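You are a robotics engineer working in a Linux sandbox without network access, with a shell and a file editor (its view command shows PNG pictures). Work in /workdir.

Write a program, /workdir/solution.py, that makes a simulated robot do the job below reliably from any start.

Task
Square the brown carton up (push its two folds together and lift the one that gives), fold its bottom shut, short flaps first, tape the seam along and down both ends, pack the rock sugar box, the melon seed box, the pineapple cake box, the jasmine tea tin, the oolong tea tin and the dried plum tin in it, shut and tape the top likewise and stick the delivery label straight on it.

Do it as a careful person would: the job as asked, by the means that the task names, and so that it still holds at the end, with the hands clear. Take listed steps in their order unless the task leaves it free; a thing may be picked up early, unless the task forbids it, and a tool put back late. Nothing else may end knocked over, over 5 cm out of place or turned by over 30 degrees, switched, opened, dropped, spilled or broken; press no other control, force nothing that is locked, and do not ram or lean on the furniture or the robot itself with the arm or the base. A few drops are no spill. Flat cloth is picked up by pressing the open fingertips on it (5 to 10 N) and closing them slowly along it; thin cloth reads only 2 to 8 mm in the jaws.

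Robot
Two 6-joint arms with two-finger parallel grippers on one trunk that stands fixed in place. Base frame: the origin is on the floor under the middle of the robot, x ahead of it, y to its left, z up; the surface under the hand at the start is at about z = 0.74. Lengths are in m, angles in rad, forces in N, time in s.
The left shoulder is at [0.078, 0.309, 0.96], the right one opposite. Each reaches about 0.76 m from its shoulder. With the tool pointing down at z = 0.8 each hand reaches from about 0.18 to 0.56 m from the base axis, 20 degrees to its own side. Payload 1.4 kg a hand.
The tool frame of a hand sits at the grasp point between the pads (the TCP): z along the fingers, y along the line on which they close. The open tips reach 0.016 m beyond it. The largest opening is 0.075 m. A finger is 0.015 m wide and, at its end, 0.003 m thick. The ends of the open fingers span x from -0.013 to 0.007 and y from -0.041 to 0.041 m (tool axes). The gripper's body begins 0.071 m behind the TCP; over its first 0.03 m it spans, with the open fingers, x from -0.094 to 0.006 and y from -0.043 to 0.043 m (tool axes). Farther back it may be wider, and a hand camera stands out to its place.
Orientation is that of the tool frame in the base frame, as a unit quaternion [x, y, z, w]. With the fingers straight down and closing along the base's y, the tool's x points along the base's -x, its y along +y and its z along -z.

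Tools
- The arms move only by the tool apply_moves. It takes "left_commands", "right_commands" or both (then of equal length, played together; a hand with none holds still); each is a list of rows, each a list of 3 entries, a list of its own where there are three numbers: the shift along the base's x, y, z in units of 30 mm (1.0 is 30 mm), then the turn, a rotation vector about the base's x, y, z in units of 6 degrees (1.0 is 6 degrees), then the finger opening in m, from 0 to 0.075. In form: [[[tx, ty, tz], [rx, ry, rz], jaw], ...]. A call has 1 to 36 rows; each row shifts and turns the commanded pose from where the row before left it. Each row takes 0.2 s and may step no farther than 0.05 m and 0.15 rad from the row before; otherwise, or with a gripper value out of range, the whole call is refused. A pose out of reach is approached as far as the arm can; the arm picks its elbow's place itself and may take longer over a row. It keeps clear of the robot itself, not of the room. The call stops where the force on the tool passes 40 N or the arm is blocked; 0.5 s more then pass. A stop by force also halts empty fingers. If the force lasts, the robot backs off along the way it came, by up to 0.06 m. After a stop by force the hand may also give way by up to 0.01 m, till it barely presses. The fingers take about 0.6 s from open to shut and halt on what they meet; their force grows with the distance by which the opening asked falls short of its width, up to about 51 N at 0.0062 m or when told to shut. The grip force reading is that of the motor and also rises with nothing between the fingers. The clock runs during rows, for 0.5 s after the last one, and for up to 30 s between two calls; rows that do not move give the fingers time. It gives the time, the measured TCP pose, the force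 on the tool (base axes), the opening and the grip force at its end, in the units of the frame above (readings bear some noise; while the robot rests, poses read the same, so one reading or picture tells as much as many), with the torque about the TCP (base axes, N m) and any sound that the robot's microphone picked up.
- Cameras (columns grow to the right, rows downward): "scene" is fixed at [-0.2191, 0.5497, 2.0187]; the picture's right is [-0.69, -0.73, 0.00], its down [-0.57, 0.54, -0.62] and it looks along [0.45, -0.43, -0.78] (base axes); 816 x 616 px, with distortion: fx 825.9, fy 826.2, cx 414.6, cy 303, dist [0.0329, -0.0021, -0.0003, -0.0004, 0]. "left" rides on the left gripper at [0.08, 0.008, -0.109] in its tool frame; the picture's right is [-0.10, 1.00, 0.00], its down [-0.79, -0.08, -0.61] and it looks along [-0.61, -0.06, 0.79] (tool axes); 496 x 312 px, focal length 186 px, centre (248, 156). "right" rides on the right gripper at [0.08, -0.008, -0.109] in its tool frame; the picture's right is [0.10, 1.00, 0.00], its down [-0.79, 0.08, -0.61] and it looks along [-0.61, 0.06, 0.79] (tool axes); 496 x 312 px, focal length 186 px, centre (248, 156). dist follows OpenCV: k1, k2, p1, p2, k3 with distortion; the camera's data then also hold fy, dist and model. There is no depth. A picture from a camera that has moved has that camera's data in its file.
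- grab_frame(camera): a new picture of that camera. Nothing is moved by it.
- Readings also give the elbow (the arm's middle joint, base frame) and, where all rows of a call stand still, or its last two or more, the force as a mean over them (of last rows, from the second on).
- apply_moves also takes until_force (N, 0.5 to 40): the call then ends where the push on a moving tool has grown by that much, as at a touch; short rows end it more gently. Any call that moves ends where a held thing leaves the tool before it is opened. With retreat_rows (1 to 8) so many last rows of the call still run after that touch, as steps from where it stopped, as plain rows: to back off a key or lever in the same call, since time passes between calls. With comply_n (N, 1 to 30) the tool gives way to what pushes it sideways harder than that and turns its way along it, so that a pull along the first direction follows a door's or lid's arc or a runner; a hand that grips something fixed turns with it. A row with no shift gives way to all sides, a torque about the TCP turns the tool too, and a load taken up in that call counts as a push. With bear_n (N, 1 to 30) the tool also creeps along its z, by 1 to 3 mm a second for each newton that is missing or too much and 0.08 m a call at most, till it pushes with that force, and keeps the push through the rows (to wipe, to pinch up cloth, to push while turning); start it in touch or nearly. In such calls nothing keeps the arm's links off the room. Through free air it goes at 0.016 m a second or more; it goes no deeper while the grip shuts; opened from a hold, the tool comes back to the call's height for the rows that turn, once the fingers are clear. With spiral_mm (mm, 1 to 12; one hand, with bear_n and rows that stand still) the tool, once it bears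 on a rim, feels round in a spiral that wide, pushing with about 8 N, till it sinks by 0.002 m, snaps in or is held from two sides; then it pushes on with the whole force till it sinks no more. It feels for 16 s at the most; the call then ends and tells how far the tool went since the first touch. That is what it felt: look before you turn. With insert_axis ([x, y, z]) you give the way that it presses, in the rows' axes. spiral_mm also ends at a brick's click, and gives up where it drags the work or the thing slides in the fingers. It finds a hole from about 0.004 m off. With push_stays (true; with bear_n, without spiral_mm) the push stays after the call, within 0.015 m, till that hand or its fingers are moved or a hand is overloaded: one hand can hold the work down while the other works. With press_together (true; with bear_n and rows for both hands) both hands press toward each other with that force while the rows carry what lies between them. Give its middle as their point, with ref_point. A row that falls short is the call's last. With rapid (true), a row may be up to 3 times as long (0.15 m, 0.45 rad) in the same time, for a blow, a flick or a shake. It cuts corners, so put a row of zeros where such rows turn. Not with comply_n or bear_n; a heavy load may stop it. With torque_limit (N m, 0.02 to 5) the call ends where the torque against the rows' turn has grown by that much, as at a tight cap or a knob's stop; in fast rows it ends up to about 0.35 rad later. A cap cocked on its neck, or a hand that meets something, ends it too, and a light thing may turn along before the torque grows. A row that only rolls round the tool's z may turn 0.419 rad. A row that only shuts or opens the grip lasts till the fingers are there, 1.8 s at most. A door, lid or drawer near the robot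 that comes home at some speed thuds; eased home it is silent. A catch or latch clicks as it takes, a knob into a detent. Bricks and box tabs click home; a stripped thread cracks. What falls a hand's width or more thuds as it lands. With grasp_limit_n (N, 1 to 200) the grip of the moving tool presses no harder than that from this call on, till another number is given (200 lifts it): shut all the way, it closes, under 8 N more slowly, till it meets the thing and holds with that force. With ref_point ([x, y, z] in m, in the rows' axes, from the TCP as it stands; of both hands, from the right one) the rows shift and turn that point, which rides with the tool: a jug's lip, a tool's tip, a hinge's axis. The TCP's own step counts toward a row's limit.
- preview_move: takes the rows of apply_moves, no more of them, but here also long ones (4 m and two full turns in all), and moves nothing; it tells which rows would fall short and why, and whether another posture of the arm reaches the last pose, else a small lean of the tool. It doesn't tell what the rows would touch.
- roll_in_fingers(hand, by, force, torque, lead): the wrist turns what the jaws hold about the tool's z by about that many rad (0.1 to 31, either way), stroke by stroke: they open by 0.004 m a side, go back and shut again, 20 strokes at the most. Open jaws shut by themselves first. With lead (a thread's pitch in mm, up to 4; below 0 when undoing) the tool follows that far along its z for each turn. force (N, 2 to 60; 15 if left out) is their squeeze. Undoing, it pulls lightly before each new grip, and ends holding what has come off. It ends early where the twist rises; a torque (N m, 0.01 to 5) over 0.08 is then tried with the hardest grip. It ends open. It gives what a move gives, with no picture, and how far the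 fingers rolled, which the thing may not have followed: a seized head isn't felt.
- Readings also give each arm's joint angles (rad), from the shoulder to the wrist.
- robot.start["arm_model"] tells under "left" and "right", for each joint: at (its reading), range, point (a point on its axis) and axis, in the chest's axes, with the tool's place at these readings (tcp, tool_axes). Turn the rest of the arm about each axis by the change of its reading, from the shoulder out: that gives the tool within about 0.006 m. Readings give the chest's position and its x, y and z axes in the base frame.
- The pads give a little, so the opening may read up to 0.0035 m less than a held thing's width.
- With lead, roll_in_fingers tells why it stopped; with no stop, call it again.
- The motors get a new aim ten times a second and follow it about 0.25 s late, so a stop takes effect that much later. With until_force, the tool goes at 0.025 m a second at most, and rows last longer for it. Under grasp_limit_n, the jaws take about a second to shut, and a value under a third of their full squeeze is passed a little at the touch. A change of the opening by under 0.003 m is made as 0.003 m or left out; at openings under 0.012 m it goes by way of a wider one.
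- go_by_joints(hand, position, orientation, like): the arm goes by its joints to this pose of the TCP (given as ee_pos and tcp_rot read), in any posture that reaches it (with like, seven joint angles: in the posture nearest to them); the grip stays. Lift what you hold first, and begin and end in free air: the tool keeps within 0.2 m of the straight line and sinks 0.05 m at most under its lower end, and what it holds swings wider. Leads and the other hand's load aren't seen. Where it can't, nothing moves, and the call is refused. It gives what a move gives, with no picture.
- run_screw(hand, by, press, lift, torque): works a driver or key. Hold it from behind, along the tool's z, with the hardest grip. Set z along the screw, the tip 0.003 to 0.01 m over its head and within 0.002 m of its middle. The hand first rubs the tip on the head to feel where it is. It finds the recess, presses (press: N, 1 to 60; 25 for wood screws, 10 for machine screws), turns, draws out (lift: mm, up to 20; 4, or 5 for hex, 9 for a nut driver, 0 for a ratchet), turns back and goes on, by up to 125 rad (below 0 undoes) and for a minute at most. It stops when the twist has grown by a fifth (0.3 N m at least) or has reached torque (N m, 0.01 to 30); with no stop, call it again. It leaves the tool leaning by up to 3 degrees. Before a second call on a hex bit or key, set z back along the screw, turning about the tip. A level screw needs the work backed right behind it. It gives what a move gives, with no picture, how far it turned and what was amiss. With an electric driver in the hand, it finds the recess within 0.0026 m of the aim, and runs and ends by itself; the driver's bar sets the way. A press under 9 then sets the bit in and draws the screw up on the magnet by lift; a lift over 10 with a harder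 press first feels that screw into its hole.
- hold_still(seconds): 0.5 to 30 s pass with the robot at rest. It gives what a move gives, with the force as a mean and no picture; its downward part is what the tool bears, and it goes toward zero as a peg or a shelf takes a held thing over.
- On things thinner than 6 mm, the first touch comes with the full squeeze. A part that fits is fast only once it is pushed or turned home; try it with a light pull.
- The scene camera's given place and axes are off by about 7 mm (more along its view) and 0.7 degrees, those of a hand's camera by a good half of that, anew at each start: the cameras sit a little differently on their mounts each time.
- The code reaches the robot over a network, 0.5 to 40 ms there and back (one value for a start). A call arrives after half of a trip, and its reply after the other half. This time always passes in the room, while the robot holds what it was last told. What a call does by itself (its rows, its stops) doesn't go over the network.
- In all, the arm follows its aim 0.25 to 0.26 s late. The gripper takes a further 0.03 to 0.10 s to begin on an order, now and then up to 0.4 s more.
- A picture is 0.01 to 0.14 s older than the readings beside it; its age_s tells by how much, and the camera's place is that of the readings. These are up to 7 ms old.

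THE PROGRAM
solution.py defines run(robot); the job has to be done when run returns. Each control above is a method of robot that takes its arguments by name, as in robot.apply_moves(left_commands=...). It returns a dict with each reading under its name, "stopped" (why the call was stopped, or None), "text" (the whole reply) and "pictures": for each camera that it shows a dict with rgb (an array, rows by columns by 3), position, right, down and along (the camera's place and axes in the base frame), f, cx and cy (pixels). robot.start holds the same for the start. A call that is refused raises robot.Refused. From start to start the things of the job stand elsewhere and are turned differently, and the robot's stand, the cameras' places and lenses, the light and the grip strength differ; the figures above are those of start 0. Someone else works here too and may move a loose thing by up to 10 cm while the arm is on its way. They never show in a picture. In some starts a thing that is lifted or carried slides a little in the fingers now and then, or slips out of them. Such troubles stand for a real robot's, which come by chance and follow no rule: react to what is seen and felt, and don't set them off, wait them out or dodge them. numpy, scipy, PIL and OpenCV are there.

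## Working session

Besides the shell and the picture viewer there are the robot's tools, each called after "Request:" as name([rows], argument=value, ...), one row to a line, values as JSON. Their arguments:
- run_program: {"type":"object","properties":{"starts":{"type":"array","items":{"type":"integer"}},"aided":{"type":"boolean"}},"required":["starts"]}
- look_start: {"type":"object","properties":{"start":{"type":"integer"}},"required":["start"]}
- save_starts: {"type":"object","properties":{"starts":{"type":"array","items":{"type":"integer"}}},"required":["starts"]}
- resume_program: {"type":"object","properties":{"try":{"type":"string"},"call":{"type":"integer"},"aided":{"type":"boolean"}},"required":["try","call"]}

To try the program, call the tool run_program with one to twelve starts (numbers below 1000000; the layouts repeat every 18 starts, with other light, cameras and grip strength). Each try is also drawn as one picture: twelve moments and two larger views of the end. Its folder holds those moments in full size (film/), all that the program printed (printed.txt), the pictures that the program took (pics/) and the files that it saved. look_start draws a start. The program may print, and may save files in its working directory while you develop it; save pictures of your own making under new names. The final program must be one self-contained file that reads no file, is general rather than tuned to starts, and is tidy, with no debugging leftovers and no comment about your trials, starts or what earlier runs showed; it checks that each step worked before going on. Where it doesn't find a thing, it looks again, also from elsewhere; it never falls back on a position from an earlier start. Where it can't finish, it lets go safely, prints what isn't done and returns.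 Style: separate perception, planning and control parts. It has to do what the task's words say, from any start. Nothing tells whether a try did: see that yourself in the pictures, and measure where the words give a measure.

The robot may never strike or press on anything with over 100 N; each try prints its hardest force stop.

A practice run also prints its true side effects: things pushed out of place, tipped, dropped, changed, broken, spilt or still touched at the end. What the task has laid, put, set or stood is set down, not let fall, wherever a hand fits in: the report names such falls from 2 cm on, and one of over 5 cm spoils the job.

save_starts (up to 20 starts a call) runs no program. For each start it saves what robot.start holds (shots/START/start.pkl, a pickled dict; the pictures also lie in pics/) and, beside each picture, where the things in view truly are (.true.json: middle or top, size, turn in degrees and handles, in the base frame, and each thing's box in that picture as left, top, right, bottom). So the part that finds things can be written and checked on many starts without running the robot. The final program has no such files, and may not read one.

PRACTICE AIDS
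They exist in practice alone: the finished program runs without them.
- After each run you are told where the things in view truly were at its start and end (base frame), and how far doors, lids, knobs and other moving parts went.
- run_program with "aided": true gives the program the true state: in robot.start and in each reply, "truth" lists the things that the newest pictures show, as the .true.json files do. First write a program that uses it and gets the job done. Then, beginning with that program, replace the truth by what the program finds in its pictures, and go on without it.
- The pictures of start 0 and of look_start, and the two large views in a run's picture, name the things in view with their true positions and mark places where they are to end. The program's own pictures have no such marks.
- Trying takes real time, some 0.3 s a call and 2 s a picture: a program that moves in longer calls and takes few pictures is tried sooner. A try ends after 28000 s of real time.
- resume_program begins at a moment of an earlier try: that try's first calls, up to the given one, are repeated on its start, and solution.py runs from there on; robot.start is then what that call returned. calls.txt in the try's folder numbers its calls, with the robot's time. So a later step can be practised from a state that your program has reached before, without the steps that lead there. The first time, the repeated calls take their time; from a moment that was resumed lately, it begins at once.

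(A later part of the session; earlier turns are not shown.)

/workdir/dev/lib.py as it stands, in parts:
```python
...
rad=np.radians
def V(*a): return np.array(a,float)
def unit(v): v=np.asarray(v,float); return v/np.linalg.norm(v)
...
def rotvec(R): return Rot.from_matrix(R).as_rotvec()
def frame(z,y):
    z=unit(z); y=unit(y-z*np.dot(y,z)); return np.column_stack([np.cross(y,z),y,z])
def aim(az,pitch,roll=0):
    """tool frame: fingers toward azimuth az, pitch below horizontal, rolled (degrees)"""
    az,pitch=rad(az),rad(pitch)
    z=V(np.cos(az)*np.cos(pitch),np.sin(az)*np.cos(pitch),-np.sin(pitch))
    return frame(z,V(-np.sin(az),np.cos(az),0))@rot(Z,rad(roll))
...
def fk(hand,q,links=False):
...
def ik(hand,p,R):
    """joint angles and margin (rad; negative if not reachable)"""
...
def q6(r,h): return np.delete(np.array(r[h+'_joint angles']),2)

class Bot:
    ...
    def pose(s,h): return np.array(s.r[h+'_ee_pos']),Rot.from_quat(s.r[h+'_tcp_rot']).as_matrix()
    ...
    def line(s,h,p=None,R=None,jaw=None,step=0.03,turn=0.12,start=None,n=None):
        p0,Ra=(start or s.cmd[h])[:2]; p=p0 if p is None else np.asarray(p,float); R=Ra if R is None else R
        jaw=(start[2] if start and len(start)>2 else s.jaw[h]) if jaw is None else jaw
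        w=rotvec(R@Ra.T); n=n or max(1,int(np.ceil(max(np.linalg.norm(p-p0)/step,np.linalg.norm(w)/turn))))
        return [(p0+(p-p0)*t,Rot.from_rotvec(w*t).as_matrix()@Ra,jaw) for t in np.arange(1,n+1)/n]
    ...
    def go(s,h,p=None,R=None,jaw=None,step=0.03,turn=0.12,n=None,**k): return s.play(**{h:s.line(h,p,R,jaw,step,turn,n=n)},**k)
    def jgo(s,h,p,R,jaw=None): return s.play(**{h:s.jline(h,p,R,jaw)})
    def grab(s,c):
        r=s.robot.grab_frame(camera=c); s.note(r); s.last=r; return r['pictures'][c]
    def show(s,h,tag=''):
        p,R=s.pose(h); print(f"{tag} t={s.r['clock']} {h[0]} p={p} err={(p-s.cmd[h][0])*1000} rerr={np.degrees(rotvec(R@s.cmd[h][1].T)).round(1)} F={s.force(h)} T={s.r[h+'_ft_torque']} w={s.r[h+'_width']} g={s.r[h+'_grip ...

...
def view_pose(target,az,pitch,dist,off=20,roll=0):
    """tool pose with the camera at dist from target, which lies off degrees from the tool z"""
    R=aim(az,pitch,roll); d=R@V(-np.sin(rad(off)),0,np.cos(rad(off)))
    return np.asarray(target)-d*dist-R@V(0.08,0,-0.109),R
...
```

View /workdir/v/a.png

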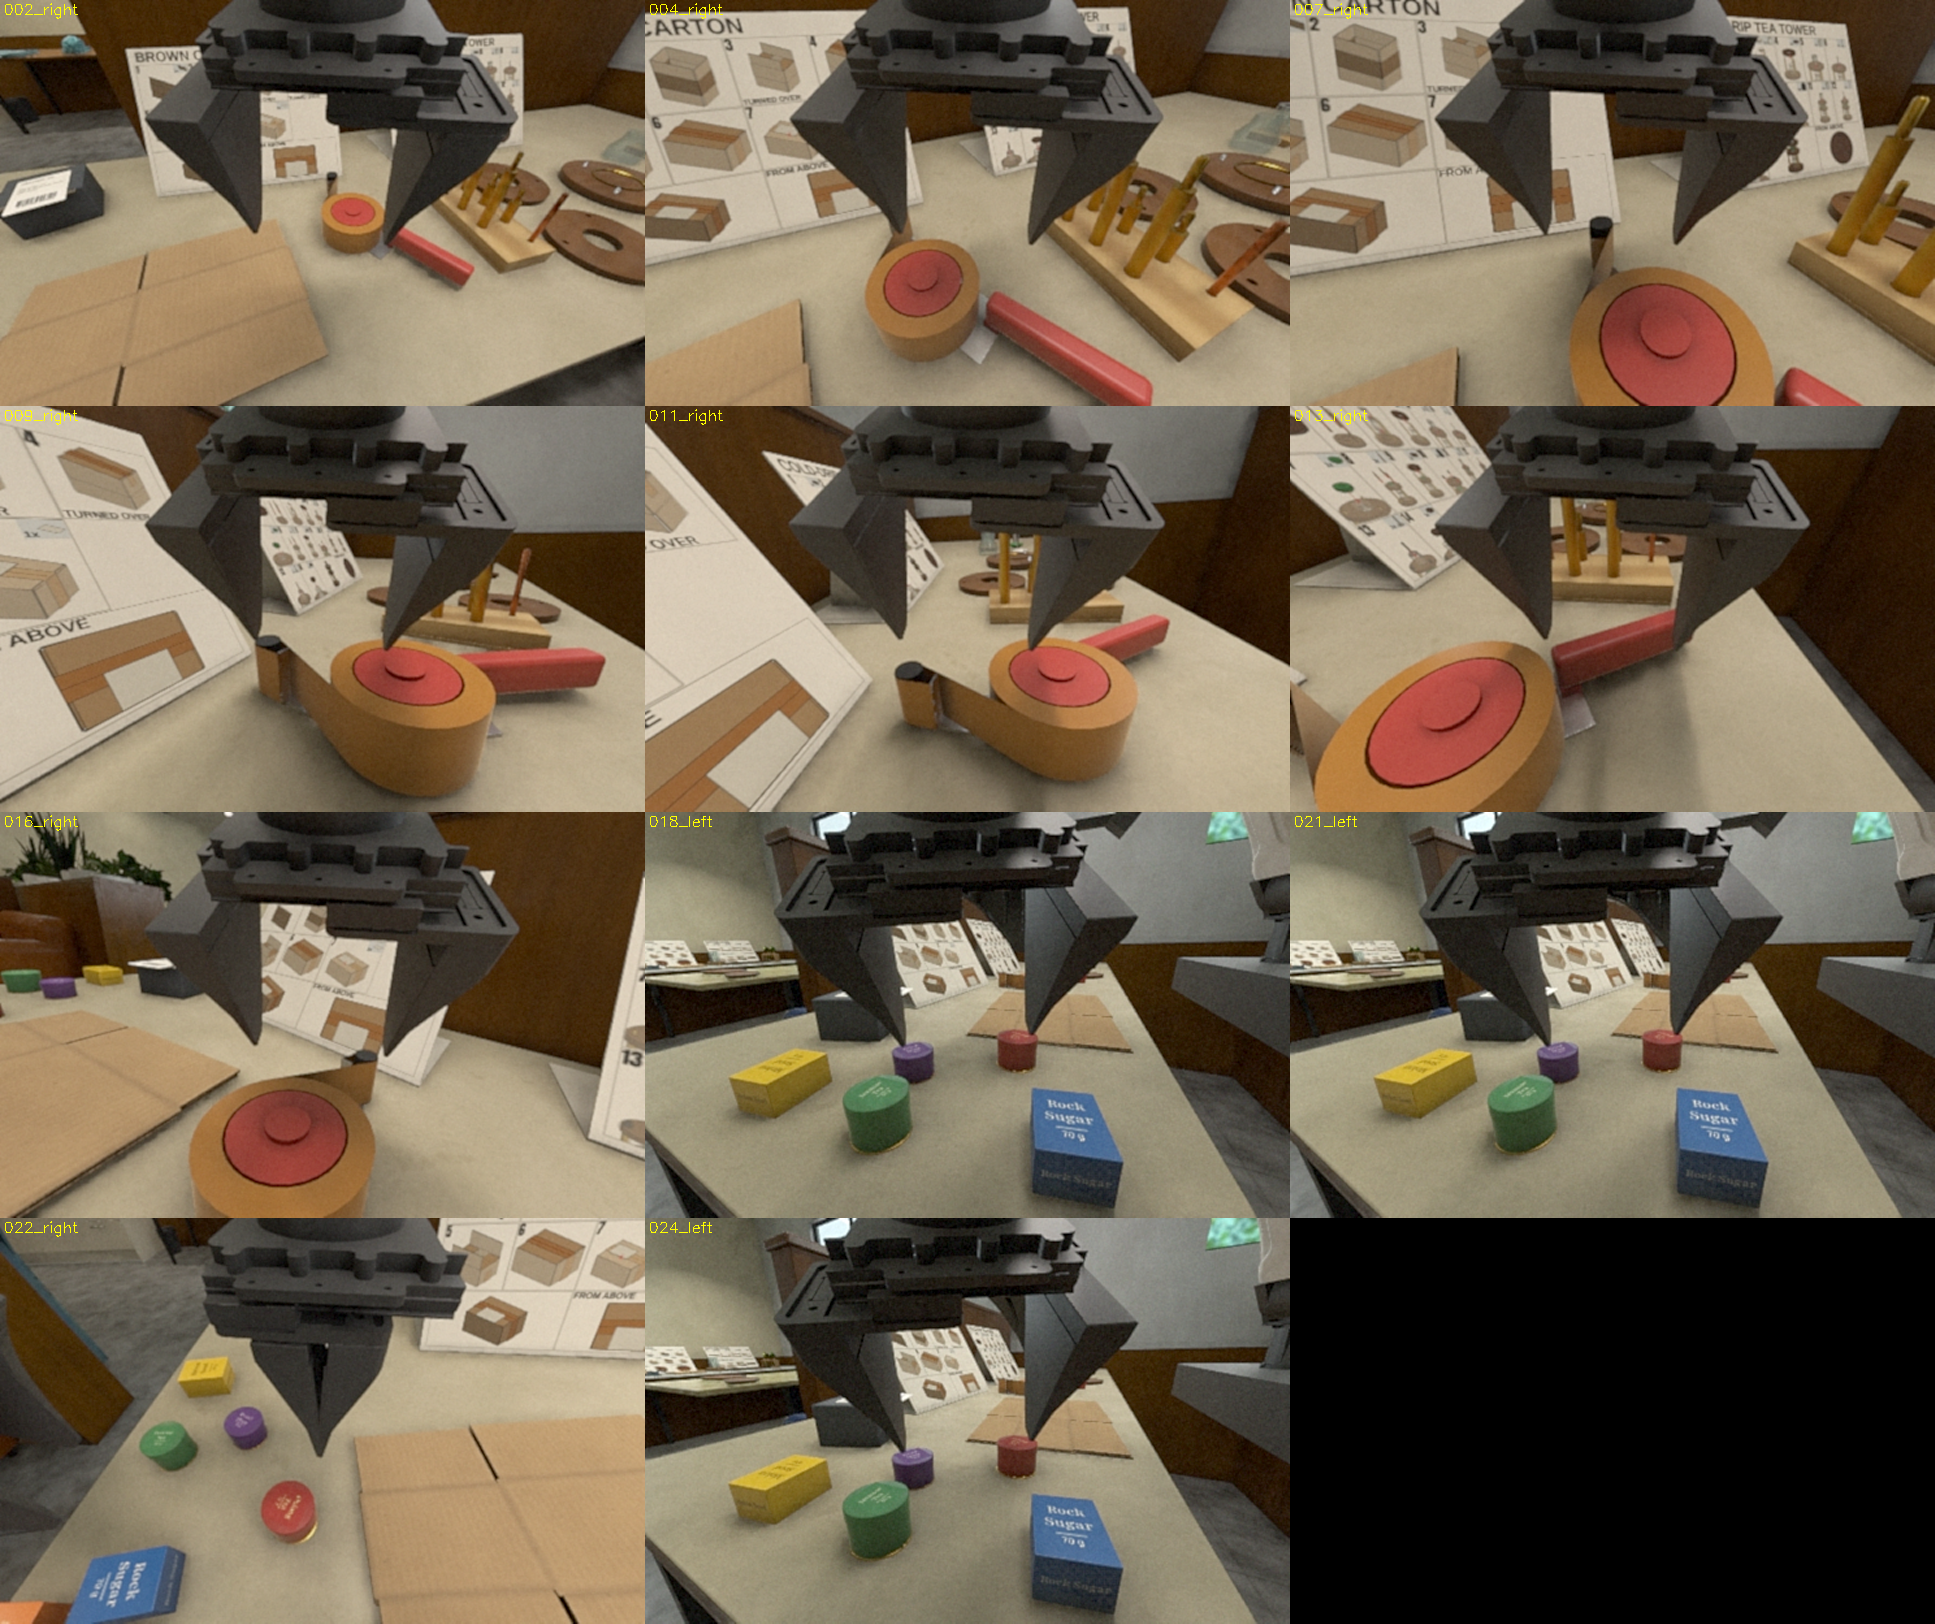

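```bash
cd /workdir; python3 -c "
import cv2,numpy as np
def c(f,x,y,w=70,h=70,flip=True,s=7):
    im=cv2.imread(f)
    if flip: im=im[::-1,::-1]
    im=cv2.resize(im[y-h//2:y+h//2,x-w//2:x+w//2],None,fx=s,fy=s,interpolation=cv2.INTER_LANCZOS4)
    return (255*(im/255.)**.65).astype(np.uint8)
d='runs/003_start3/pics/'
a=np.hstack([c(d+'009_right.png',220,205),c(d+'011_right.png',220,222),c(d+'007_right.png',240,195)])
b=np.hstack([c(d+'016_right.png',270,205),c('shots/2/pics/000_scene.png',632,398,flip=False),c('shots/15/pics/000_scene.png',712,252,flip=False)])
cv2.imwrite('v/a.png',np.vstack([a,b]))
"
```

```text
(no output)
```

View /workdir/v/a.png

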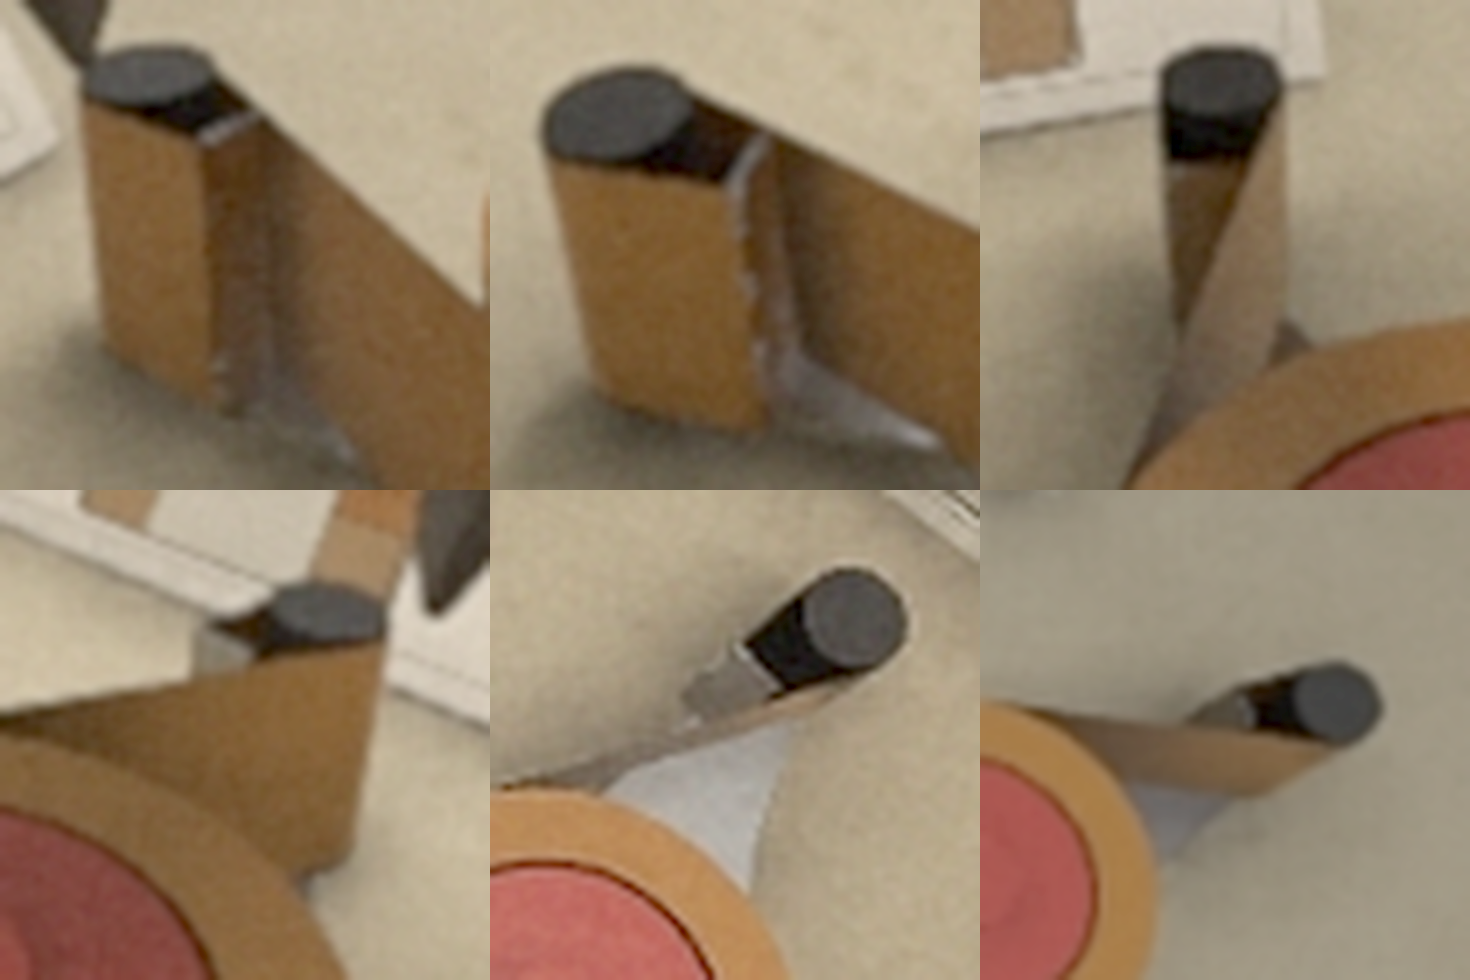

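```bash
cd /workdir; cat >> dev/lib.py <<'E'
def project(pic,P):
    d=np.atleast_2d(P)-pic['position']; z=d@pic['along']; x=d@pic['right']/z; y=d@pic['down']/z
    if 'dist' in pic:
        k1,k2,p1,p2,k3=pic['dist']; r=x*x+y*y; g=1+r*(k1+r*(k2+r*k3))
        x,y=x*g+2*p1*x*y+p2*(r+2*x*x),y*g+p1*(r+2*y*y)+2*p2*x*y
    return np.stack([pic['cx']+pic['f']*x,pic['cy']+pic.get('fy',pic['f'])*y],-1)
def rays(pic,uv):
    uv=np.atleast_2d(np.asarray(uv,float)); K=np.array([[pic['f'],0,pic['cx']],[0,pic.get('fy',pic['f']),pic['cy']],[0,0,1]])
    n=cv2.undistortPoints(uv[:,None],K,np.array(pic.get('dist',np.zeros(5)),float))[:,0]
    return n[:,:1]*pic['right']+n[:,1:]*pic['down']+pic['along']
def on_plane(pic,uv,z):
    d=rays(pic,uv); return pic['position']+d*((z-pic['position'][2])/d[:,2:])
def loadpic(f):
    import json
    f=f[:-4] if f.endswith('.png') else f
    p={k:(np.array(v) if isinstance(v,list) else v) for k,v in json.load(open(f+'.json')).items()}
    p['rgb']=cv2.imread(f+'.png')[:,:,::-1].copy(); return p
def ortho(pic,o,ex,ey,w,h,res):
    """view of the plane through o (picture middle); ex to the right, ey down"""
    a,b=np.meshgrid((np.arange(w)-w/2)*res,(np.arange(h)-h/2)*res)
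    uv=project(pic,(o+a[...,None]*ex+b[...,None]*ey).reshape(-1,3)).reshape(h,w,2).astype(np.float32)
    return cv2.remap(pic['rgb'],uv[...,0],uv[...,1],cv2.INTER_CUBIC)
E
cat > dev/t1.py <<'E'
from lib import *
pic=loadpic('../shots/3/pics/000_scene'); c=V(0.462,-0.637,0.798); a=rad(30); u=V(np.cos(a),np.sin(a),0); v=np.cross(Z,u)
ims=[]
for z in (0.798,0.742):
    c[2]=z
    im=ortho(pic,c,u,-v,1200,500,0.0003)[:,:,::-1].copy()
    for k in range(-9,10): cv2.line(im,(int(600+k*0.02/0.0003),0),(int(600+k*0.02/0.0003),500),(255,255,0) if k else (0,0,255),1)
    for k in range(-3,4): cv2.line(im,(0,int(250+k*0.02/0.0003)),(1200,int(250+k*0.02/0.0003)),(255,255,0) if k else (0,0,255),1)
    ims.append(im)
cv2.imwrite('../v/a.png',np.vstack(ims))
E
cd dev; python3 t1.py
```

```text
(no output)
```

View /workdir/v/a.png

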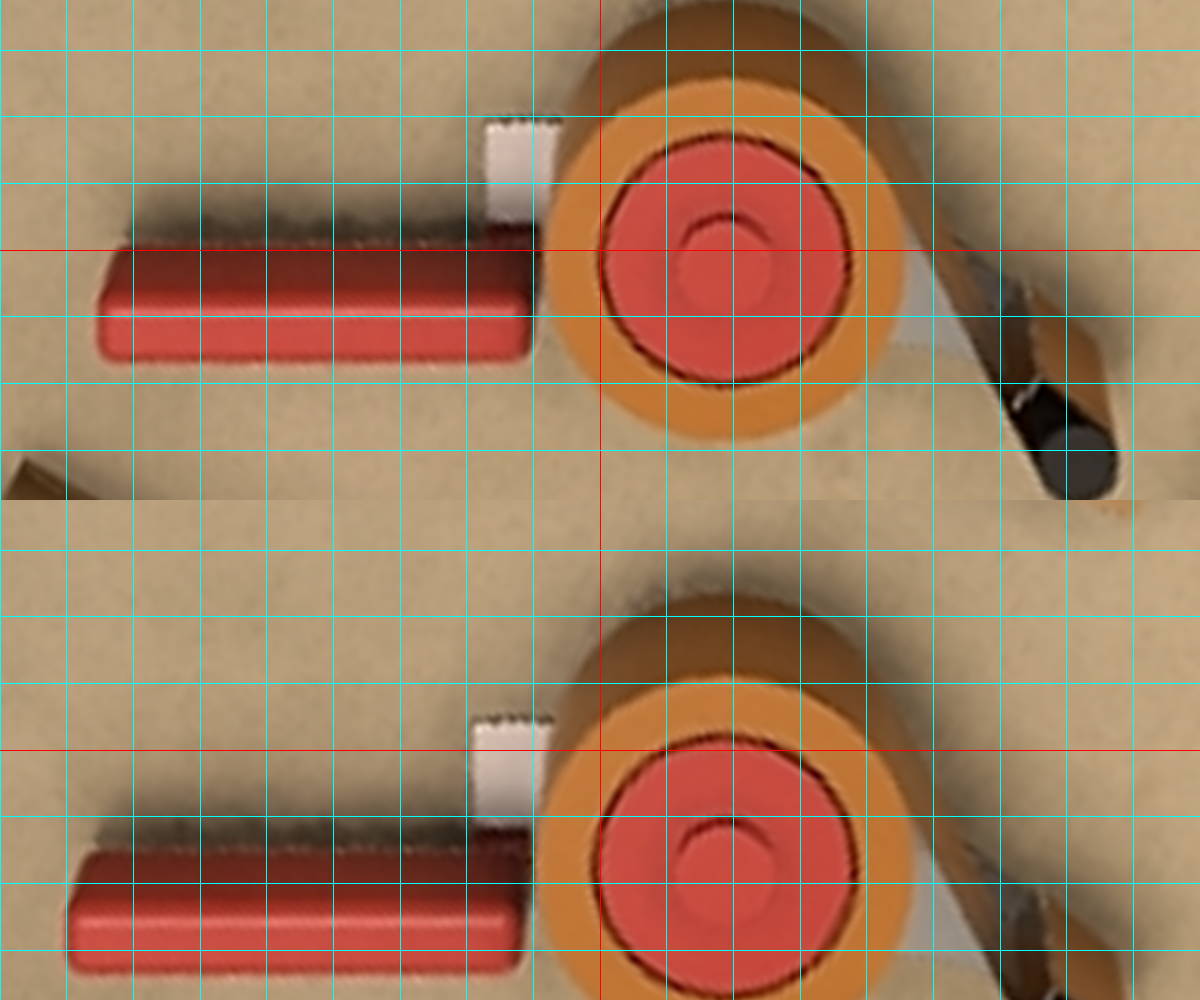

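```bash
cd /workdir; cat > dev/t2.py <<'E'
from lib import *
# gun frame: origin at roller centre, axes u v w
def tool_in_gun(alpha,gu,rev):
    a=rad(alpha); z=V(np.sin(a),0,-np.cos(a)); y=V(0,-1 if rev else 1,0)
    return V(gu-0.1425,-0.017+0.0515,-0.008),frame(z,y)
def gun_R(t,phi):
    f=rad(phi); u=-(np.cos(f)*t+np.sin(f)*Z); w=np.cross(Z,t); return np.column_stack([u,np.cross(w,u),w])
for hand in ['right']:
 for rev in (0,1):
  for alpha in (-30,0,20,45):
    pg,Rg=tool_in_gun(alpha,-0.07,rev); res=[]
    for cx in np.arange(0.3,0.56,0.05):
      for cy in np.arange(-0.3,0.11,0.05):
        for az in range(0,360,10):
            t=V(np.cos(rad(az)),np.sin(rad(az)),0); mm=9
            for top in (0.845,0.92):
              for s,dz,phi in ((-0.12,-0.04,100),(-0.12,0.01,95),(0,0.01,60),(0.12,0.01,35),(0.12,-0.05,30),(0.12,-0.05,60)):
                G=gun_R(t,phi); q,m=ik(hand,V(cx,cy,top+dz)+s*t+G@pg,G@Rg); mm=min(mm,m)
                if mm<0: break
            if mm>0: res.append((round(mm,2),round(cx,2),round(cy,2),az))
    res.sort(reverse=True); print(hand,rev,alpha,len(res),[tuple(map(float,r)) for r in res[:5]], sorted(set(r[3] for r in res)))
E
cd dev; python3 t2.py
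```

```text
right 0 -30 0 [] []
right 0 0 0 [] []
right 0 20 0 [] []
right 0 45 0 [] []
right 1 -30 1 [(0.08, 0.55, 0.1, 130.0)] [130]
right 1 0 296 [(0.66, 0.5, -0.0, 120.0), (0.63, 0.5, 0.05, 130.0), (0.62, 0.55, -0.1, 110.0), (0.62, 0.55, -0.15, 100.0), (0.6, 0.55, -0.25, 90.0)] [40, 50, 60, 70, 80, 90, 100, 110, 120, 130, 140, 150, 160, 170]
right 1 20 231 [(0.54, 0.5, -0.15, 120.0), (0.54, 0.3, 0.1, 160.0), (0.52, 0.55, -0.15, 110.0), (0.52, 0.5, -0.25, 110.0), (0.52, 0.45, -0.15, 130.0)] [80, 90, 100, 110, 120, 130, 140, 150, 160, 170, 180]
right 1 45 2 [(0.07, 0.35, -0.1, 140.0), (0.02, 0.4, -0.2, 120.0)] [120, 140]
```

```bash
cd /workdir; cat > solution.py <<'E'
import sys; sys.path.insert(0,'/workdir/dev')
from lib import *
def gun_R(t,phi):
    f=rad(phi); u=-(np.cos(f)*t+np.sin(f)*Z); w=np.cross(Z,t); return np.column_stack([u,np.cross(w,u),w])
def run(robot):
    b=Bot(robot)
    c=V(0.462,-0.637,0.769); a=rad(30); u=V(np.cos(a),np.sin(a),0); v=np.cross(Z,u)
    G=np.column_stack([u,v,Z]); roller=c+0.1425*u-0.0515*v
    p=c-0.04*u-0.017*v; p[2]=0.762; R=frame(-Z,-v)
    print(ik('right',p,R),ik('right',p+0.07*Z,R))
    b.jgo('right',V(0.35,-0.55,0.93),aim(-40,90))
    b.jgo('right',p+0.07*Z,R,jaw=0.06); b.show('right'); b.grab('right')
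    b.go('right',p,step=0.015); b.show('right'); b.grab('right')
    b.go('right',jaw=0,n=5); b.show('right'); b.grab('right')
    pg,Rg=G.T@(b.pose('right')[0]-roller),G.T@b.pose('right')[1]; print(pg,Rg)
    b.go('right',p+0.08*Z,step=0.015); b.go('right',n=3); b.show('right'); b.grab('right'); b.grab('scene'); print(b.truth['red tape gun'])
    t=unit(V(-0.3,1,0))
    def at(r,phi): G=gun_R(t,phi); return r+G@pg,G@Rg
    r0=V(0.5,-0.33,0.764)
    b.jgo('right',V(0.4,-0.5,0.95),R)
    b.jgo('right',*at(r0+0.06*Z,70)); b.go('right',n=3); b.show('right')
    b.jgo('left',*view_pose(r0+0.05*t,-60,55,0.3,off=25))
    b.grab('left'); b.grab('right'); b.grab('scene'); print(b.truth['red tape gun'])
E
```

```text
(no output)
```

Request:
run_program(starts=[3], aided=true)

```text
start 3: the program ran to its end; ended at 26 s after 18 calls; force stops 0; side effects: tp gun is still touched; picture: runs/004_start3/film.png
truly, at the start (base frame, m): brown carton middle [0.397, -0.243, 0.742], turned -83.0 degrees; rock sugar box middle [0.328, 0.072, 0.758], turned -166.0 degrees; brown carton inside top [0.353, -0.249, 0.818], turned -83.0 degrees; melon seed box middle [0.606, 0.113, 0.759], turned 10.0 degrees; pineapple cake box middle [0.278, 0.156, 0.755], turned 96.0 degrees; jasmine tea tin middle [0.472, 0.11, 0.76], turned -86.0 degrees; oolong tea tin middle [0.4, -0.057, 0.76], turned 161.0 degrees; dried plum tin middle [0.507, 0.021, 0.757], turned -114.0 degrees; delivery label middle [0.669, -0.084, 0.815], turned -70.0 degrees; brown carton left bottom flap middle [0.308, -0.219, 0.748], turned to 0.0 degrees (shut 90.0, open 0.0); brown carton front bottom flap middle [0.309, -0.254, 0.742], turned to 0.0 degrees (shut 90.0, open 0.0);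 brown carton left wall middle [0.392, -0.209, 0.748], turned to 2.0 degrees (shut 90.0, open 0.0); brown carton back bottom flap middle [0.327, -0.403, 0.751], turned to 0.0 degrees (shut 90.0, open 0.0); brown carton left top flap middle [0.477, -0.198, 0.748], turned to 0.0 degrees (shut 90.0, open 0.0); brown carton front top flap middle [0.485, -0.233, 0.742], turned to 0.0 degrees (shut 90.0, open 0.0); brown carton back wall middle [0.415, -0.392, 0.751], turned to 178.0 degrees (shut 90.0, open 0.0)
truly, at the end (base frame, m): brown carton middle [0.397, -0.243, 0.742], turned -83.0 degrees; brown carton inside top [0.353, -0.249, 0.818], turned -83.0 degrees; melon seed box middle [0.606, 0.113, 0.759], turned 10.0 degrees; pineapple cake box middle [0.278, 0.156, 0.755], turned 96.0 degrees; jasmine tea tin middle [0.472, 0.11, 0.76], turned -86.0 degrees; dried plum tin middle [0.507, 0.021, 0.757], turned -114.0 degrees; delivery label middle [0.669, -0.084, 0.815], turned -70.0 degrees; red tape gun middle [0.481, -0.334, 0.941], turned -73.0 degrees; brown carton left wall middle [0.392, -0.209, 0.748], turned to 2.0 degrees (shut 90.0, open 0.0); brown carton left top flap middle [0.477, -0.198, 0.748], turned to 0.0 degrees (shut 90.0, open 0.0); brown carton front top flap middle [0.485, -0.233, 0.742], turned to 0.0 degrees (shut 90.0, open 0.0); brown carton left bottom flap middle [0.308, -0.219, 0.748], turned to 0.0 degrees (shut 90.0, open 0.0); brown carton front bottom flap middle [0.309, -0.254, 0.742], turned to 0.0 degrees (shut 90.0, open 0.0); brown carton back top flap middle [0.503, -0.381, 0.751], turned to 0.0 degrees (shut 90.0, open 0.0); brown carton back wall middle [0.415, -0.392, 0.751], turned to 178.0 degrees (shut 90.0, open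 0.0); brown carton back bottom flap middle [0.327, -0.403, 0.751], turned to 0.0 degrees (shut 90.0, open 0.0)
truly, parts that move: brown carton left bottom flap turns from 90 (shut) to 0 (open) degrees: 0 at the start, 0 to 0 on the way, 0 at the end; brown carton front bottom flap turns from 90 (shut) to 0 (open) degrees: 0 at the start, 0 to 0 on the way, 0 at the end; brown carton left wall turns from 90 (shut) to 0 (open) degrees: 2 at the start, 2 to 2 on the way, 2 at the end; brown carton back bottom flap turns from 90 (shut) to 0 (open) degrees: 0 at the start, 0 to 0 on the way, 0 at the end; brown carton left top flap turns from 90 (shut) to 0 (open) degrees: 0 at the start, 0 to 0 on the way, 0 at the end; brown carton front top flap turns from 90 (shut) to 0 (open) degrees: 0 at the start, 0 to 0 on the way, 0 at the end; brown carton back wall turns from 90 (shut) to 0 (open) degrees: 178 at the start, 178 to 178 on the way, 178 at the end; brown carton back top flap turns from 90 (shut) to 0 (open) degrees: 0 at the start, 0 to 0 on the way, 0 at the end
(array([-0.8618,  1.2444,  0.7348,  1.1624,  1.5708,  1.7562]), np.float64(0.1569722032098253)) (array([-0.8618,  1.2132,  0.5185,  1.4099,  1.5708,  1.7562]), np.float64(0.0498754275792157))
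 t=6.1 r p=[ 0.4352 -0.6704  0.8332] err=[-0.659   1.3224  1.2   ] rerr=[-0.   0.1  0.4] F=[-2.2  2.2 -0.7] T=[-0.02, -0.07, 0.0] w=0.06 g=0.2
 t=7.7 r p=[ 0.4382 -0.6731  0.7674] err=[ 2.341  -1.3776  5.4   ] rerr=[-0.3 -0.2  0.3] F=[ 1.9 -1.  -0.2] T=[0.0, 0.0, -0.02] w=0.06 g=0.1
 t=9.7 r p=[ 0.4346 -0.67    0.7621] err=[-1.259   1.7224  0.1   ] rerr=[0.4 0.5 0.2] F=[ 0.31 -1.1   0.72] T=[0.09, 0.06, 0.05] w=0.0218 g=50.6
[-0.1827  0.0366 -0.0069] [[ 1.      0.0027 -0.0037]
 [ 0.0028 -1.      0.0093]
 [-0.0037 -0.0093 -0.9999]]
 t=12.6 r p=[ 0.4274 -0.6708  0.8195] err=[ -8.459    0.9224 -22.5   ] rerr=[0.4 3.3 0.2] F=[ 0.78 -0.31 -4.33] T=[-0.2, 0.18, -0.01] w=0.0218 g=50.6
{'name': 'red tape gun', 'centre': [0.456, -0.641, 0.823], 'size': [0.307, 0.125, 0.058], 'yaw': 30.0, 'tilt': 3, 'foot_top_z': [0.786, 0.86], 'handles': [[0.383, -0.703, 0.827]]}
 t=21.5 r p=[ 0.4902 -0.3021  0.9683] err=[ -8.339   -0.9827 -39.9344] rerr=[ 2.2  8.6 -0.5] F=[ 0.42 -0.29 -4.3 ] T=[0.17, 0.0, -0.03] w=0.0218 g=50.8
{'name': 'red tape gun', 'centre': [0.481, -0.334, 0.941], 'size': [0.307, 0.125, 0.058], 'yaw': -73.0, 'tilt': 89, 'foot_top_z': [0.776, 1.106], 'handles': [[0.468, -0.292, 1.025]]}
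```

```bash
cd /workdir; python3 dev/mont.py $(ls runs/004_start3/pics/*.png | grep -v 000_) -c 4 -k 280,150,816,470
```

```text
(no output)
```

View /workdir/v/a.png

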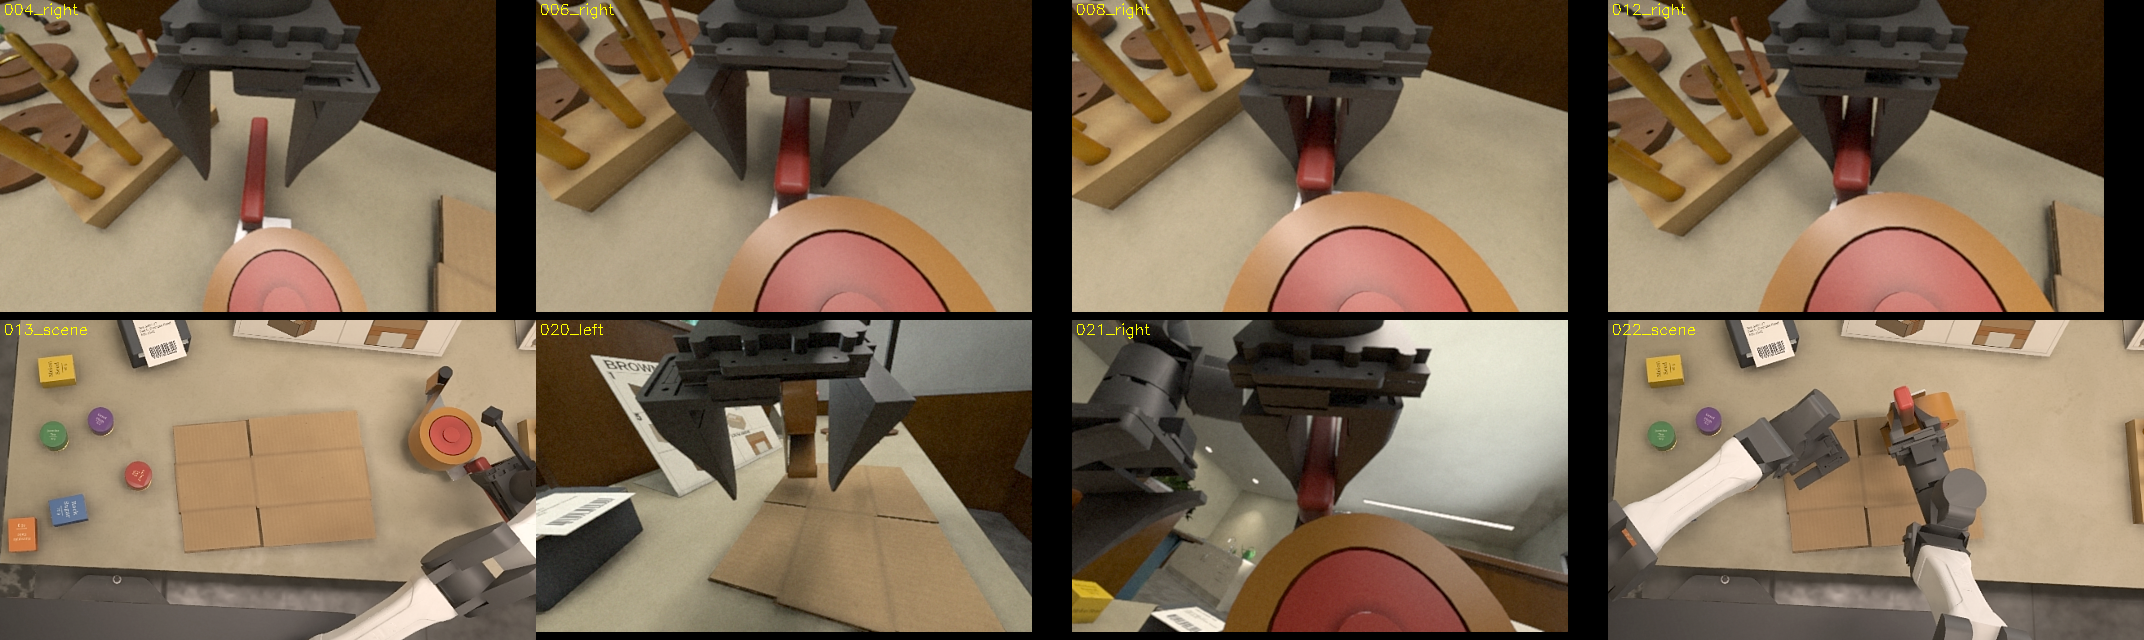

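```bash
cd /workdir; cat >> dev/lib.py <<'E'
import pickle,os
class Counted:
    def __init__(s,robot,n=0): s._r=robot; s.n=n; s.start=robot.start
    def __getattr__(s,k):
        f=getattr(s._r,k)
        if k=='Refused': return f
        def g(**a):
            s.n+=1; return f(**a)
        return g
def checkpoint(b,name):
    rb=b.robot; b.robot=None; b.last=None
    pickle.dump((rb.n,b),open(name+'.pkl','wb')); b.robot=rb; print('CHECKPOINT',name,'call',rb.n,'t',b.r['clock'])
def restore(robot,path):
    n,b=pickle.load(open('/workdir/runs/'+path+'.pkl','rb')); b.robot=Counted(robot,n); return b
def settle(b,h,p,R,n=3,tol=0.003):
    for i in range(n):
        pm,Rm=b.pose(h)
        if np.linalg.norm(pm-p)<tol and np.linalg.norm(rotvec(R@Rm.T))<0.02: break
        b.go(h,b.cmd[h][0]+p-pm,R@Rm.T@b.cmd[h][1])
E
cat > solution.py <<'E'
import sys; sys.path.insert(0,'/workdir/dev')
from lib import *
def gun_R(t,phi):
    f=rad(phi); u=-(np.cos(f)*t+np.sin(f)*Z); w=np.cross(Z,t); return np.column_stack([u,np.cross(w,u),w])
def run(robot):
    b=Bot(Counted(robot))
    c=V(0.462,-0.637,0.769); a=rad(30); u=V(np.cos(a),np.sin(a),0); v=np.cross(Z,u)
    G=np.column_stack([u,v,Z]); roller=c+0.1425*u-0.0515*v
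    p=c-0.04*u-0.017*v; p[2]=0.762; R=frame(-Z,-v)
    b.jgo('right',V(0.35,-0.55,0.93),aim(-40,90))
    b.jgo('right',p+0.07*Z,R,jaw=0.06)
    b.go('right',p,step=0.015)
    b.go('right',jaw=0,n=5)
    pg,Rg=G.T@(b.pose('right')[0]-roller),G.T@b.pose('right')[1]
    b.go('right',p+0.1*Z,step=0.015)
    b.jgo('right',V(0.4,-0.5,0.95),R)
    log=[]
    def rec():
        b.go('right',n=2); b.grab('scene'); g=b.truth['red tape gun']
        log.append((b.r,b.cmd['right'],g)); 
    rec()
    for r0,az,phi in [((0.5,-0.33,0.87),107,70),((0.5,-0.33,0.87),107,100),((0.5,-0.33,0.87),107,30),((0.5,-0.1,0.9),107,30),((0.5,-0.1,0.9),107,100),((0.45,-0.1,0.9),140,100),((0.45,-0.1,0.9),140,40),((0.4,-0.1,0.9),160,60),((0.5,-0.2,0.9),80,60),((0.55,-0.3,0.9),60,60),((0.5,-0.33,0.87),107,70)]:
        G=gun_R(V(np.cos(rad(az)),np.sin(rad(az)),0),phi)
        b.jgo('right',V(*r0)+G@pg,G@Rg); rec()
    pickle.dump((pg,Rg,log),open('log.pkl','wb'))
    b.pg,b.Rg=pg,Rg
    b.jgo('left',*view_pose(V(0.48,-0.25,0.78),-100,55,0.3,off=15))
    b.grab('left')
    b.go('right',n=1)
    checkpoint(b,'a')
E
```

```text
(no output)
```

Request:
run_program(starts=[3], aided=true)

```text
start 3: the program ran to its end; ended at 57 s after 44 calls; force stops 0; side effects: tp gun is still touched; picture: runs/005_start3/film.png
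truly, at the start (base frame, m): brown carton middle [0.397, -0.243, 0.742], turned -83.0 degrees; rock sugar box middle [0.328, 0.072, 0.758], turned -166.0 degrees; brown carton inside top [0.353, -0.249, 0.818], turned -83.0 degrees; melon seed box middle [0.606, 0.113, 0.759], turned 10.0 degrees; pineapple cake box middle [0.278, 0.156, 0.755], turned 96.0 degrees; jasmine tea tin middle [0.472, 0.11, 0.76], turned -86.0 degrees; oolong tea tin middle [0.4, -0.057, 0.76], turned 161.0 degrees; dried plum tin middle [0.507, 0.021, 0.757], turned -114.0 degrees; delivery label middle [0.669, -0.084, 0.815], turned -70.0 degrees; brown carton left bottom flap middle [0.308, -0.219, 0.748], turned to 0.0 degrees (shut 90.0, open 0.0); brown carton front bottom flap middle [0.309, -0.254, 0.742], turned to 0.0 degrees (shut 90.0, open 0.0); brown carton left wall middle [0.392, -0.209, 0.748], turned to 2.0 degrees (shut 90.0, open 0.0); brown carton back bottom flap middle [0.327, -0.403, 0.751], turned to 0.0 degrees (shut 90.0, open 0.0); brown carton left top flap middle [0.477, -0.198, 0.748], turned to 0.0 degrees (shut 90.0, open 0.0); brown carton front top flap middle [0.485, -0.233, 0.742], turned to 0.0 degrees (shut 90.0, open 0.0); brown carton back wall middle [0.415, -0.392, 0.751], turned to 178.0 degrees (shut 90.0, open 0.0)
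truly, at the end (base frame, m): brown carton middle [0.397, -0.243, 0.742], turned -83.0 degrees; rock sugar box middle [0.328, 0.072, 0.758], turned -166.0 degrees; brown carton inside top [0.353, -0.249, 0.818], turned -83.0 degrees; melon seed box middle [0.606, 0.113, 0.759], turned 10.0 degrees; jasmine tea tin middle [0.472, 0.11, 0.76], turned -86.0 degrees; oolong tea tin middle [0.4, -0.057, 0.76], turned 161.0 degrees; dried plum tin middle [0.507, 0.021, 0.757], turned -114.0 degrees; delivery label middle [0.669, -0.084, 0.815], turned -70.0 degrees; red tape gun middle [0.489, -0.325, 0.997], turned -80.0 degrees; brown carton left top flap middle [0.477, -0.198, 0.748], turned to 0.0 degrees (shut 90.0, open 0.0); brown carton left wall middle [0.392, -0.209, 0.748], turned to 2.0 degrees (shut 90.0, open 0.0); brown carton front top flap middle [0.485, -0.233, 0.742], turned to 0.0 degrees (shut 90.0, open 0.0); brown carton left bottom flap middle [0.308, -0.219, 0.748], turned to 0.0 degrees (shut 90.0, open 0.0); brown carton front bottom flap middle [0.309, -0.254, 0.742], turned to 0.0 degrees (shut 90.0, open 0.0); label feeder middle [0.693, -0.075, 0.777], turned -70.0 degrees; brown carton back top flap middle [0.503, -0.381, 0.751], turned to 0.0 degrees (shut 90.0, open 0.0)
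truly, parts that move: brown carton left bottom flap turns from 90 (shut) to 0 (open) degrees: 0 at the start, 0 to 0 on the way, 0 at the end; brown carton front bottom flap turns from 90 (shut) to 0 (open) degrees: 0 at the start, 0 to 0 on the way, 0 at the end; brown carton left wall turns from 90 (shut) to 0 (open) degrees: 2 at the start, 2 to 2 on the way, 2 at the end; brown carton back bottom flap turns from 90 (shut) to 0 (open) degrees: 0 at the start, 0 to 0 on the way, 0 at the end; brown carton left top flap turns from 90 (shut) to 0 (open) degrees: 0 at the start, 0 to 0 on the way, 0 at the end; brown carton front top flap turns from 90 (shut) to 0 (open) degrees: 0 at the start, 0 to 0 on the way, 0 at the end; brown carton back wall turns from 90 (shut) to 0 (open) degrees: 178 at the start, 178 to 178 on the way, 178 at the end; brown carton back top flap turns from 90 (shut) to 0 (open) degrees: 0 at the start, 0 to 0 on the way, 0 at the end
   ! 11.6 None ['right hand out of reach, approached as far as the arm can: row 7 (row 7: joint 4 at its end (1 is at the shoulder); short by 0.007 m and 0.0 rad)']
  unreachable left [ 0.4977 -0.1498  0.9294] [ 0.7179  1.2209  0.2402  1.3332  1.0576 -0.9354] -0.6882594885263305
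CHECKPOINT a call 44 t 56.8
```

```bash
cd /workdir/dev; cat > t3.py <<'E'
from lib import *
pg,Rg,log=pickle.load(open('../runs/005_start3/log.pkl','rb'))
def jac(h,q):
    p,R=fk(h,q); J=np.zeros((6,6))
    for i in range(6):
        d=np.zeros(6); d[i]=1e-5; p2,R2=fk(h,q+d); J[:3,i]=(p2-p)/1e-5; J[3:,i]=rotvec(R2@R.T)/1e-5
    return J
for r,cmd,g in log:
    q=q6(r,'right'); qc,_=ik('right',*cmd); p,R=fk('right',q)
    G=R@Rg.T; roller=p-G@pg; c=roller+G@V(-0.1425,0.0515,0); hd=c+G@V(-0.0935,-0.017,0)
    F=np.r_[r['right_mean force'],r['right_ft_torque']]
    com=c+G@V(0.01,0,0); W=np.r_[0,0,-4.3,np.cross(com-p,V(0,0,-4.3))]
    print('q',q.round(2),'dq',np.degrees(q-qc).round(1),'tau',(jac('right',q).T@W).round(2))
    print('     c err',((g['centre']-c)*1000).round(0),'h err',((g['handles'][0]-hd)*1000).round(0),'tilt',g['tilt'],np.degrees(np.arccos(G[2,2])).round(1),'yaw',g['yaw'],np.degrees(np.arctan2(G[1,0],G[0,0])).round(1),F[:3])
E
python3 t3.py
```

```text
q [-0.63  0.4   1.47  1.3   1.59  1.99] dq [0.1 0.1 0.5 0.9 1.3 0.1] tau [-0.    1.6   1.15  0.07  0.38  0.01]
     c err [ 4. -4.  1.] h err [ 4. -4.  2.] tilt 2 1.7 yaw 29.0 29.9 [-0.62  0.22 -4.76]
q [-0.13 -0.15  2.39 -0.46  1.15 -0.35] dq [ 0.1 -0.  -6.  18.1  0.1 -0.1] tau [-0.    1.77  1.94  0.95  0.02  0.17]
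     c err [-5. -3.  5.] h err [-17.  -4.   6.] tilt 86 79.1 yaw -83.0 -107.6 [ 0.31 -0.15 -3.73]
q [-0.45  0.12  2.16 -0.52  0.81  0.13] dq [ 0.2 -0.2 -5.5 16.5 -1.2 -2.7] tau [ 0.    1.85  1.72  0.75  0.09 -0.03]
     c err [-8. -0.  3.] h err [-20.  -0.   4.] tilt 89 82.2 yaw 115.0 136.0 [-0.62  0.49 -4.07]
q [ 0.39 -0.01  2.66 -0.9   1.68 -0.99] dq [ 0.4 -4.4 -4.3 19.7  1.3  3.3] tau [-0.    1.64  1.65  0.93 -0.08  0.37]
     c err [-3. -4.  8.] h err [-14.  -8.   8.] tilt 85 79.0 yaw -72.0 -80.7 [ 0.63 -0.04 -4.23]
q [ 0.94  0.39  2.01 -0.68  2.22 -0.97] dq [-0.5 -1.8 -3.7 14.6  0.   4.9] tau [ 0.    1.95  1.52  0.62 -0.11  0.38]
     c err [ 0. -2.  3.] h err [-11.  -6.   4.] tilt 88 82.7 yaw -69.0 -77.9 [-0.6  -0.75 -3.92]
q [ 0.25 -0.01  2.19 -0.44  1.5   0.17] dq [-1.1  1.  -5.2 14.1 -2.9 -0.2] tau [ 0.    1.94  1.95  0.94  0.01 -0.  ]
     c err [-5.  2.  3.] h err [-17.   1.   4.] tilt 87 80.0 yaw 128.0 151.7 [ 0.35  0.32 -4.16]
q [ 0.08  0.09  2.07 -0.41  0.76  0.13] dq [-0.1  1.2 -6.  15.4 -1.6 -2.5] tau [ 0.    1.85  1.75  0.73  0.09 -0.04]
     c err [-11.   1.   3.] h err [-20.  -3.   4.] tilt 89 82.8 yaw 147.0 166.7 [-0.64 -0.02 -4.35]
q [ 0.79 -0.24  2.56 -0.55  1.5  -0.83] dq [-0.2 -1.2 -5.5 18.5  0.1  2.3] tau [ 0.    1.66  1.93  0.98 -0.06  0.33]
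     c err [-0.  1.  3.] h err [-9. -8.  3.] tilt 84 78.2 yaw -40.0 -51.1 [ 0.41  0.03 -3.59]
q [ 0.35 -0.42  2.5  -0.28  0.72 -0.56] dq [ 0.3  0.9 -6.1 18.6  0.8 -2.6] tau [-0.    1.48  1.94  0.89  0.08  0.22]
     c err [-6.  4.  1.] h err [-14.  -7.  -1.] tilt 88 81.3 yaw -21.0 -40.0 [ 0.1   0.26 -4.73]
q [ 0.61  0.15  2.01 -0.4   2.35 -0.44] dq [-0.7 -0.1 -5.7 17.1 -1.5  5.1] tau [-0.    1.77  1.6   0.58 -0.12  0.28]
     c err [ 0. -7. -2.] h err [-12.  -6.   0.] tilt 89 82.0 yaw -97.0 -111.9 [-0.77 -0.42 -4.53]
q [ 0.37  0.37  1.74 -0.37  2.46 -0.43] dq [-0.2  0.7 -5.9 15.5 -1.1  5.9] tau [-0.    1.96  1.56  0.52 -0.12  0.27]
     c err [ -1. -10.  -3.] h err [-13.  -6.  -2.] tilt 90 83.5 yaw -115.0 -129.8 [-0.88 -0.41 -4.11]
q [-0.11 -0.15  2.39 -0.47  1.16 -0.35] dq [ 1.1  0.1 -5.9 17.6  0.5  0. ] tau [-0.    1.77  1.94  0.95  0.02  0.17]
     c err [-4. -2.  0.] h err [-18.  -5.   1.] tilt 87 79.2 yaw -80.0 -106.8 [ 0.38  0.16 -4.24]
```

```bash
cd /workdir; cat > solution.py <<'E'
import sys; sys.path.insert(0,'/workdir/dev')
from lib import *
def gun_R(t,phi):
    f=rad(phi); u=-(np.cos(f)*t+np.sin(f)*Z); w=np.cross(Z,t); return np.column_stack([u,np.cross(w,u),w])
def run(robot):
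    b=restore(robot,'005_start3/a'); pg,Rg=b.pg,b.Rg; h='right'
    t=unit(V(-0.2,1,0))
    def at(r,phi): G=gun_R(t,phi); return r+G@pg+V(0,0,0.04),G@Rg
    r0=V(0.47,-0.42,0.764)
    p,R=at(r0+0.05*Z,80)
    b.r=b.robot.go_by_joints(hand=h,position=p.tolist(),orientation=Rot.from_matrix(R).as_quat().tolist()); b.cmd[h]=(p,R); b.show(h)
    b.jgo('left',V(0.43,-0.17,0.80),aim(-75,48),jaw=0.075); b.go('left',V(0.43,-0.17,0.745),step=0.01); b.show('left')
    def st(r,phi,pic=False,step=0.01):
        b.go(h,*at(r,phi),step=step,turn=0.06); b.go(h,n=2); b.show(h,f'{r} {phi}')
        if pic: b.grab('left'); b.grab('scene'); print(b.truth['red tape gun']['centre'],b.truth['brown carton']['centre'])
    st(r0+0.02*Z,80,1); st(r0,80); st(r0-0.02*Z,80); st(r0-0.04*Z,80,1)
    for s in (0.02,0.05,0.08,0.12): st(r0-0.04*Z+s*t,80)
    b.grab('left'); b.grab('scene')
    b.go(h,n=1); checkpoint(b,'a')
    st(r0+0.12*t,80); st(r0+0.13*t+0.04*Z,80,1); st(r0+0.13*t+0.1*Z,80,1)
E
```

```text
(no output)
```

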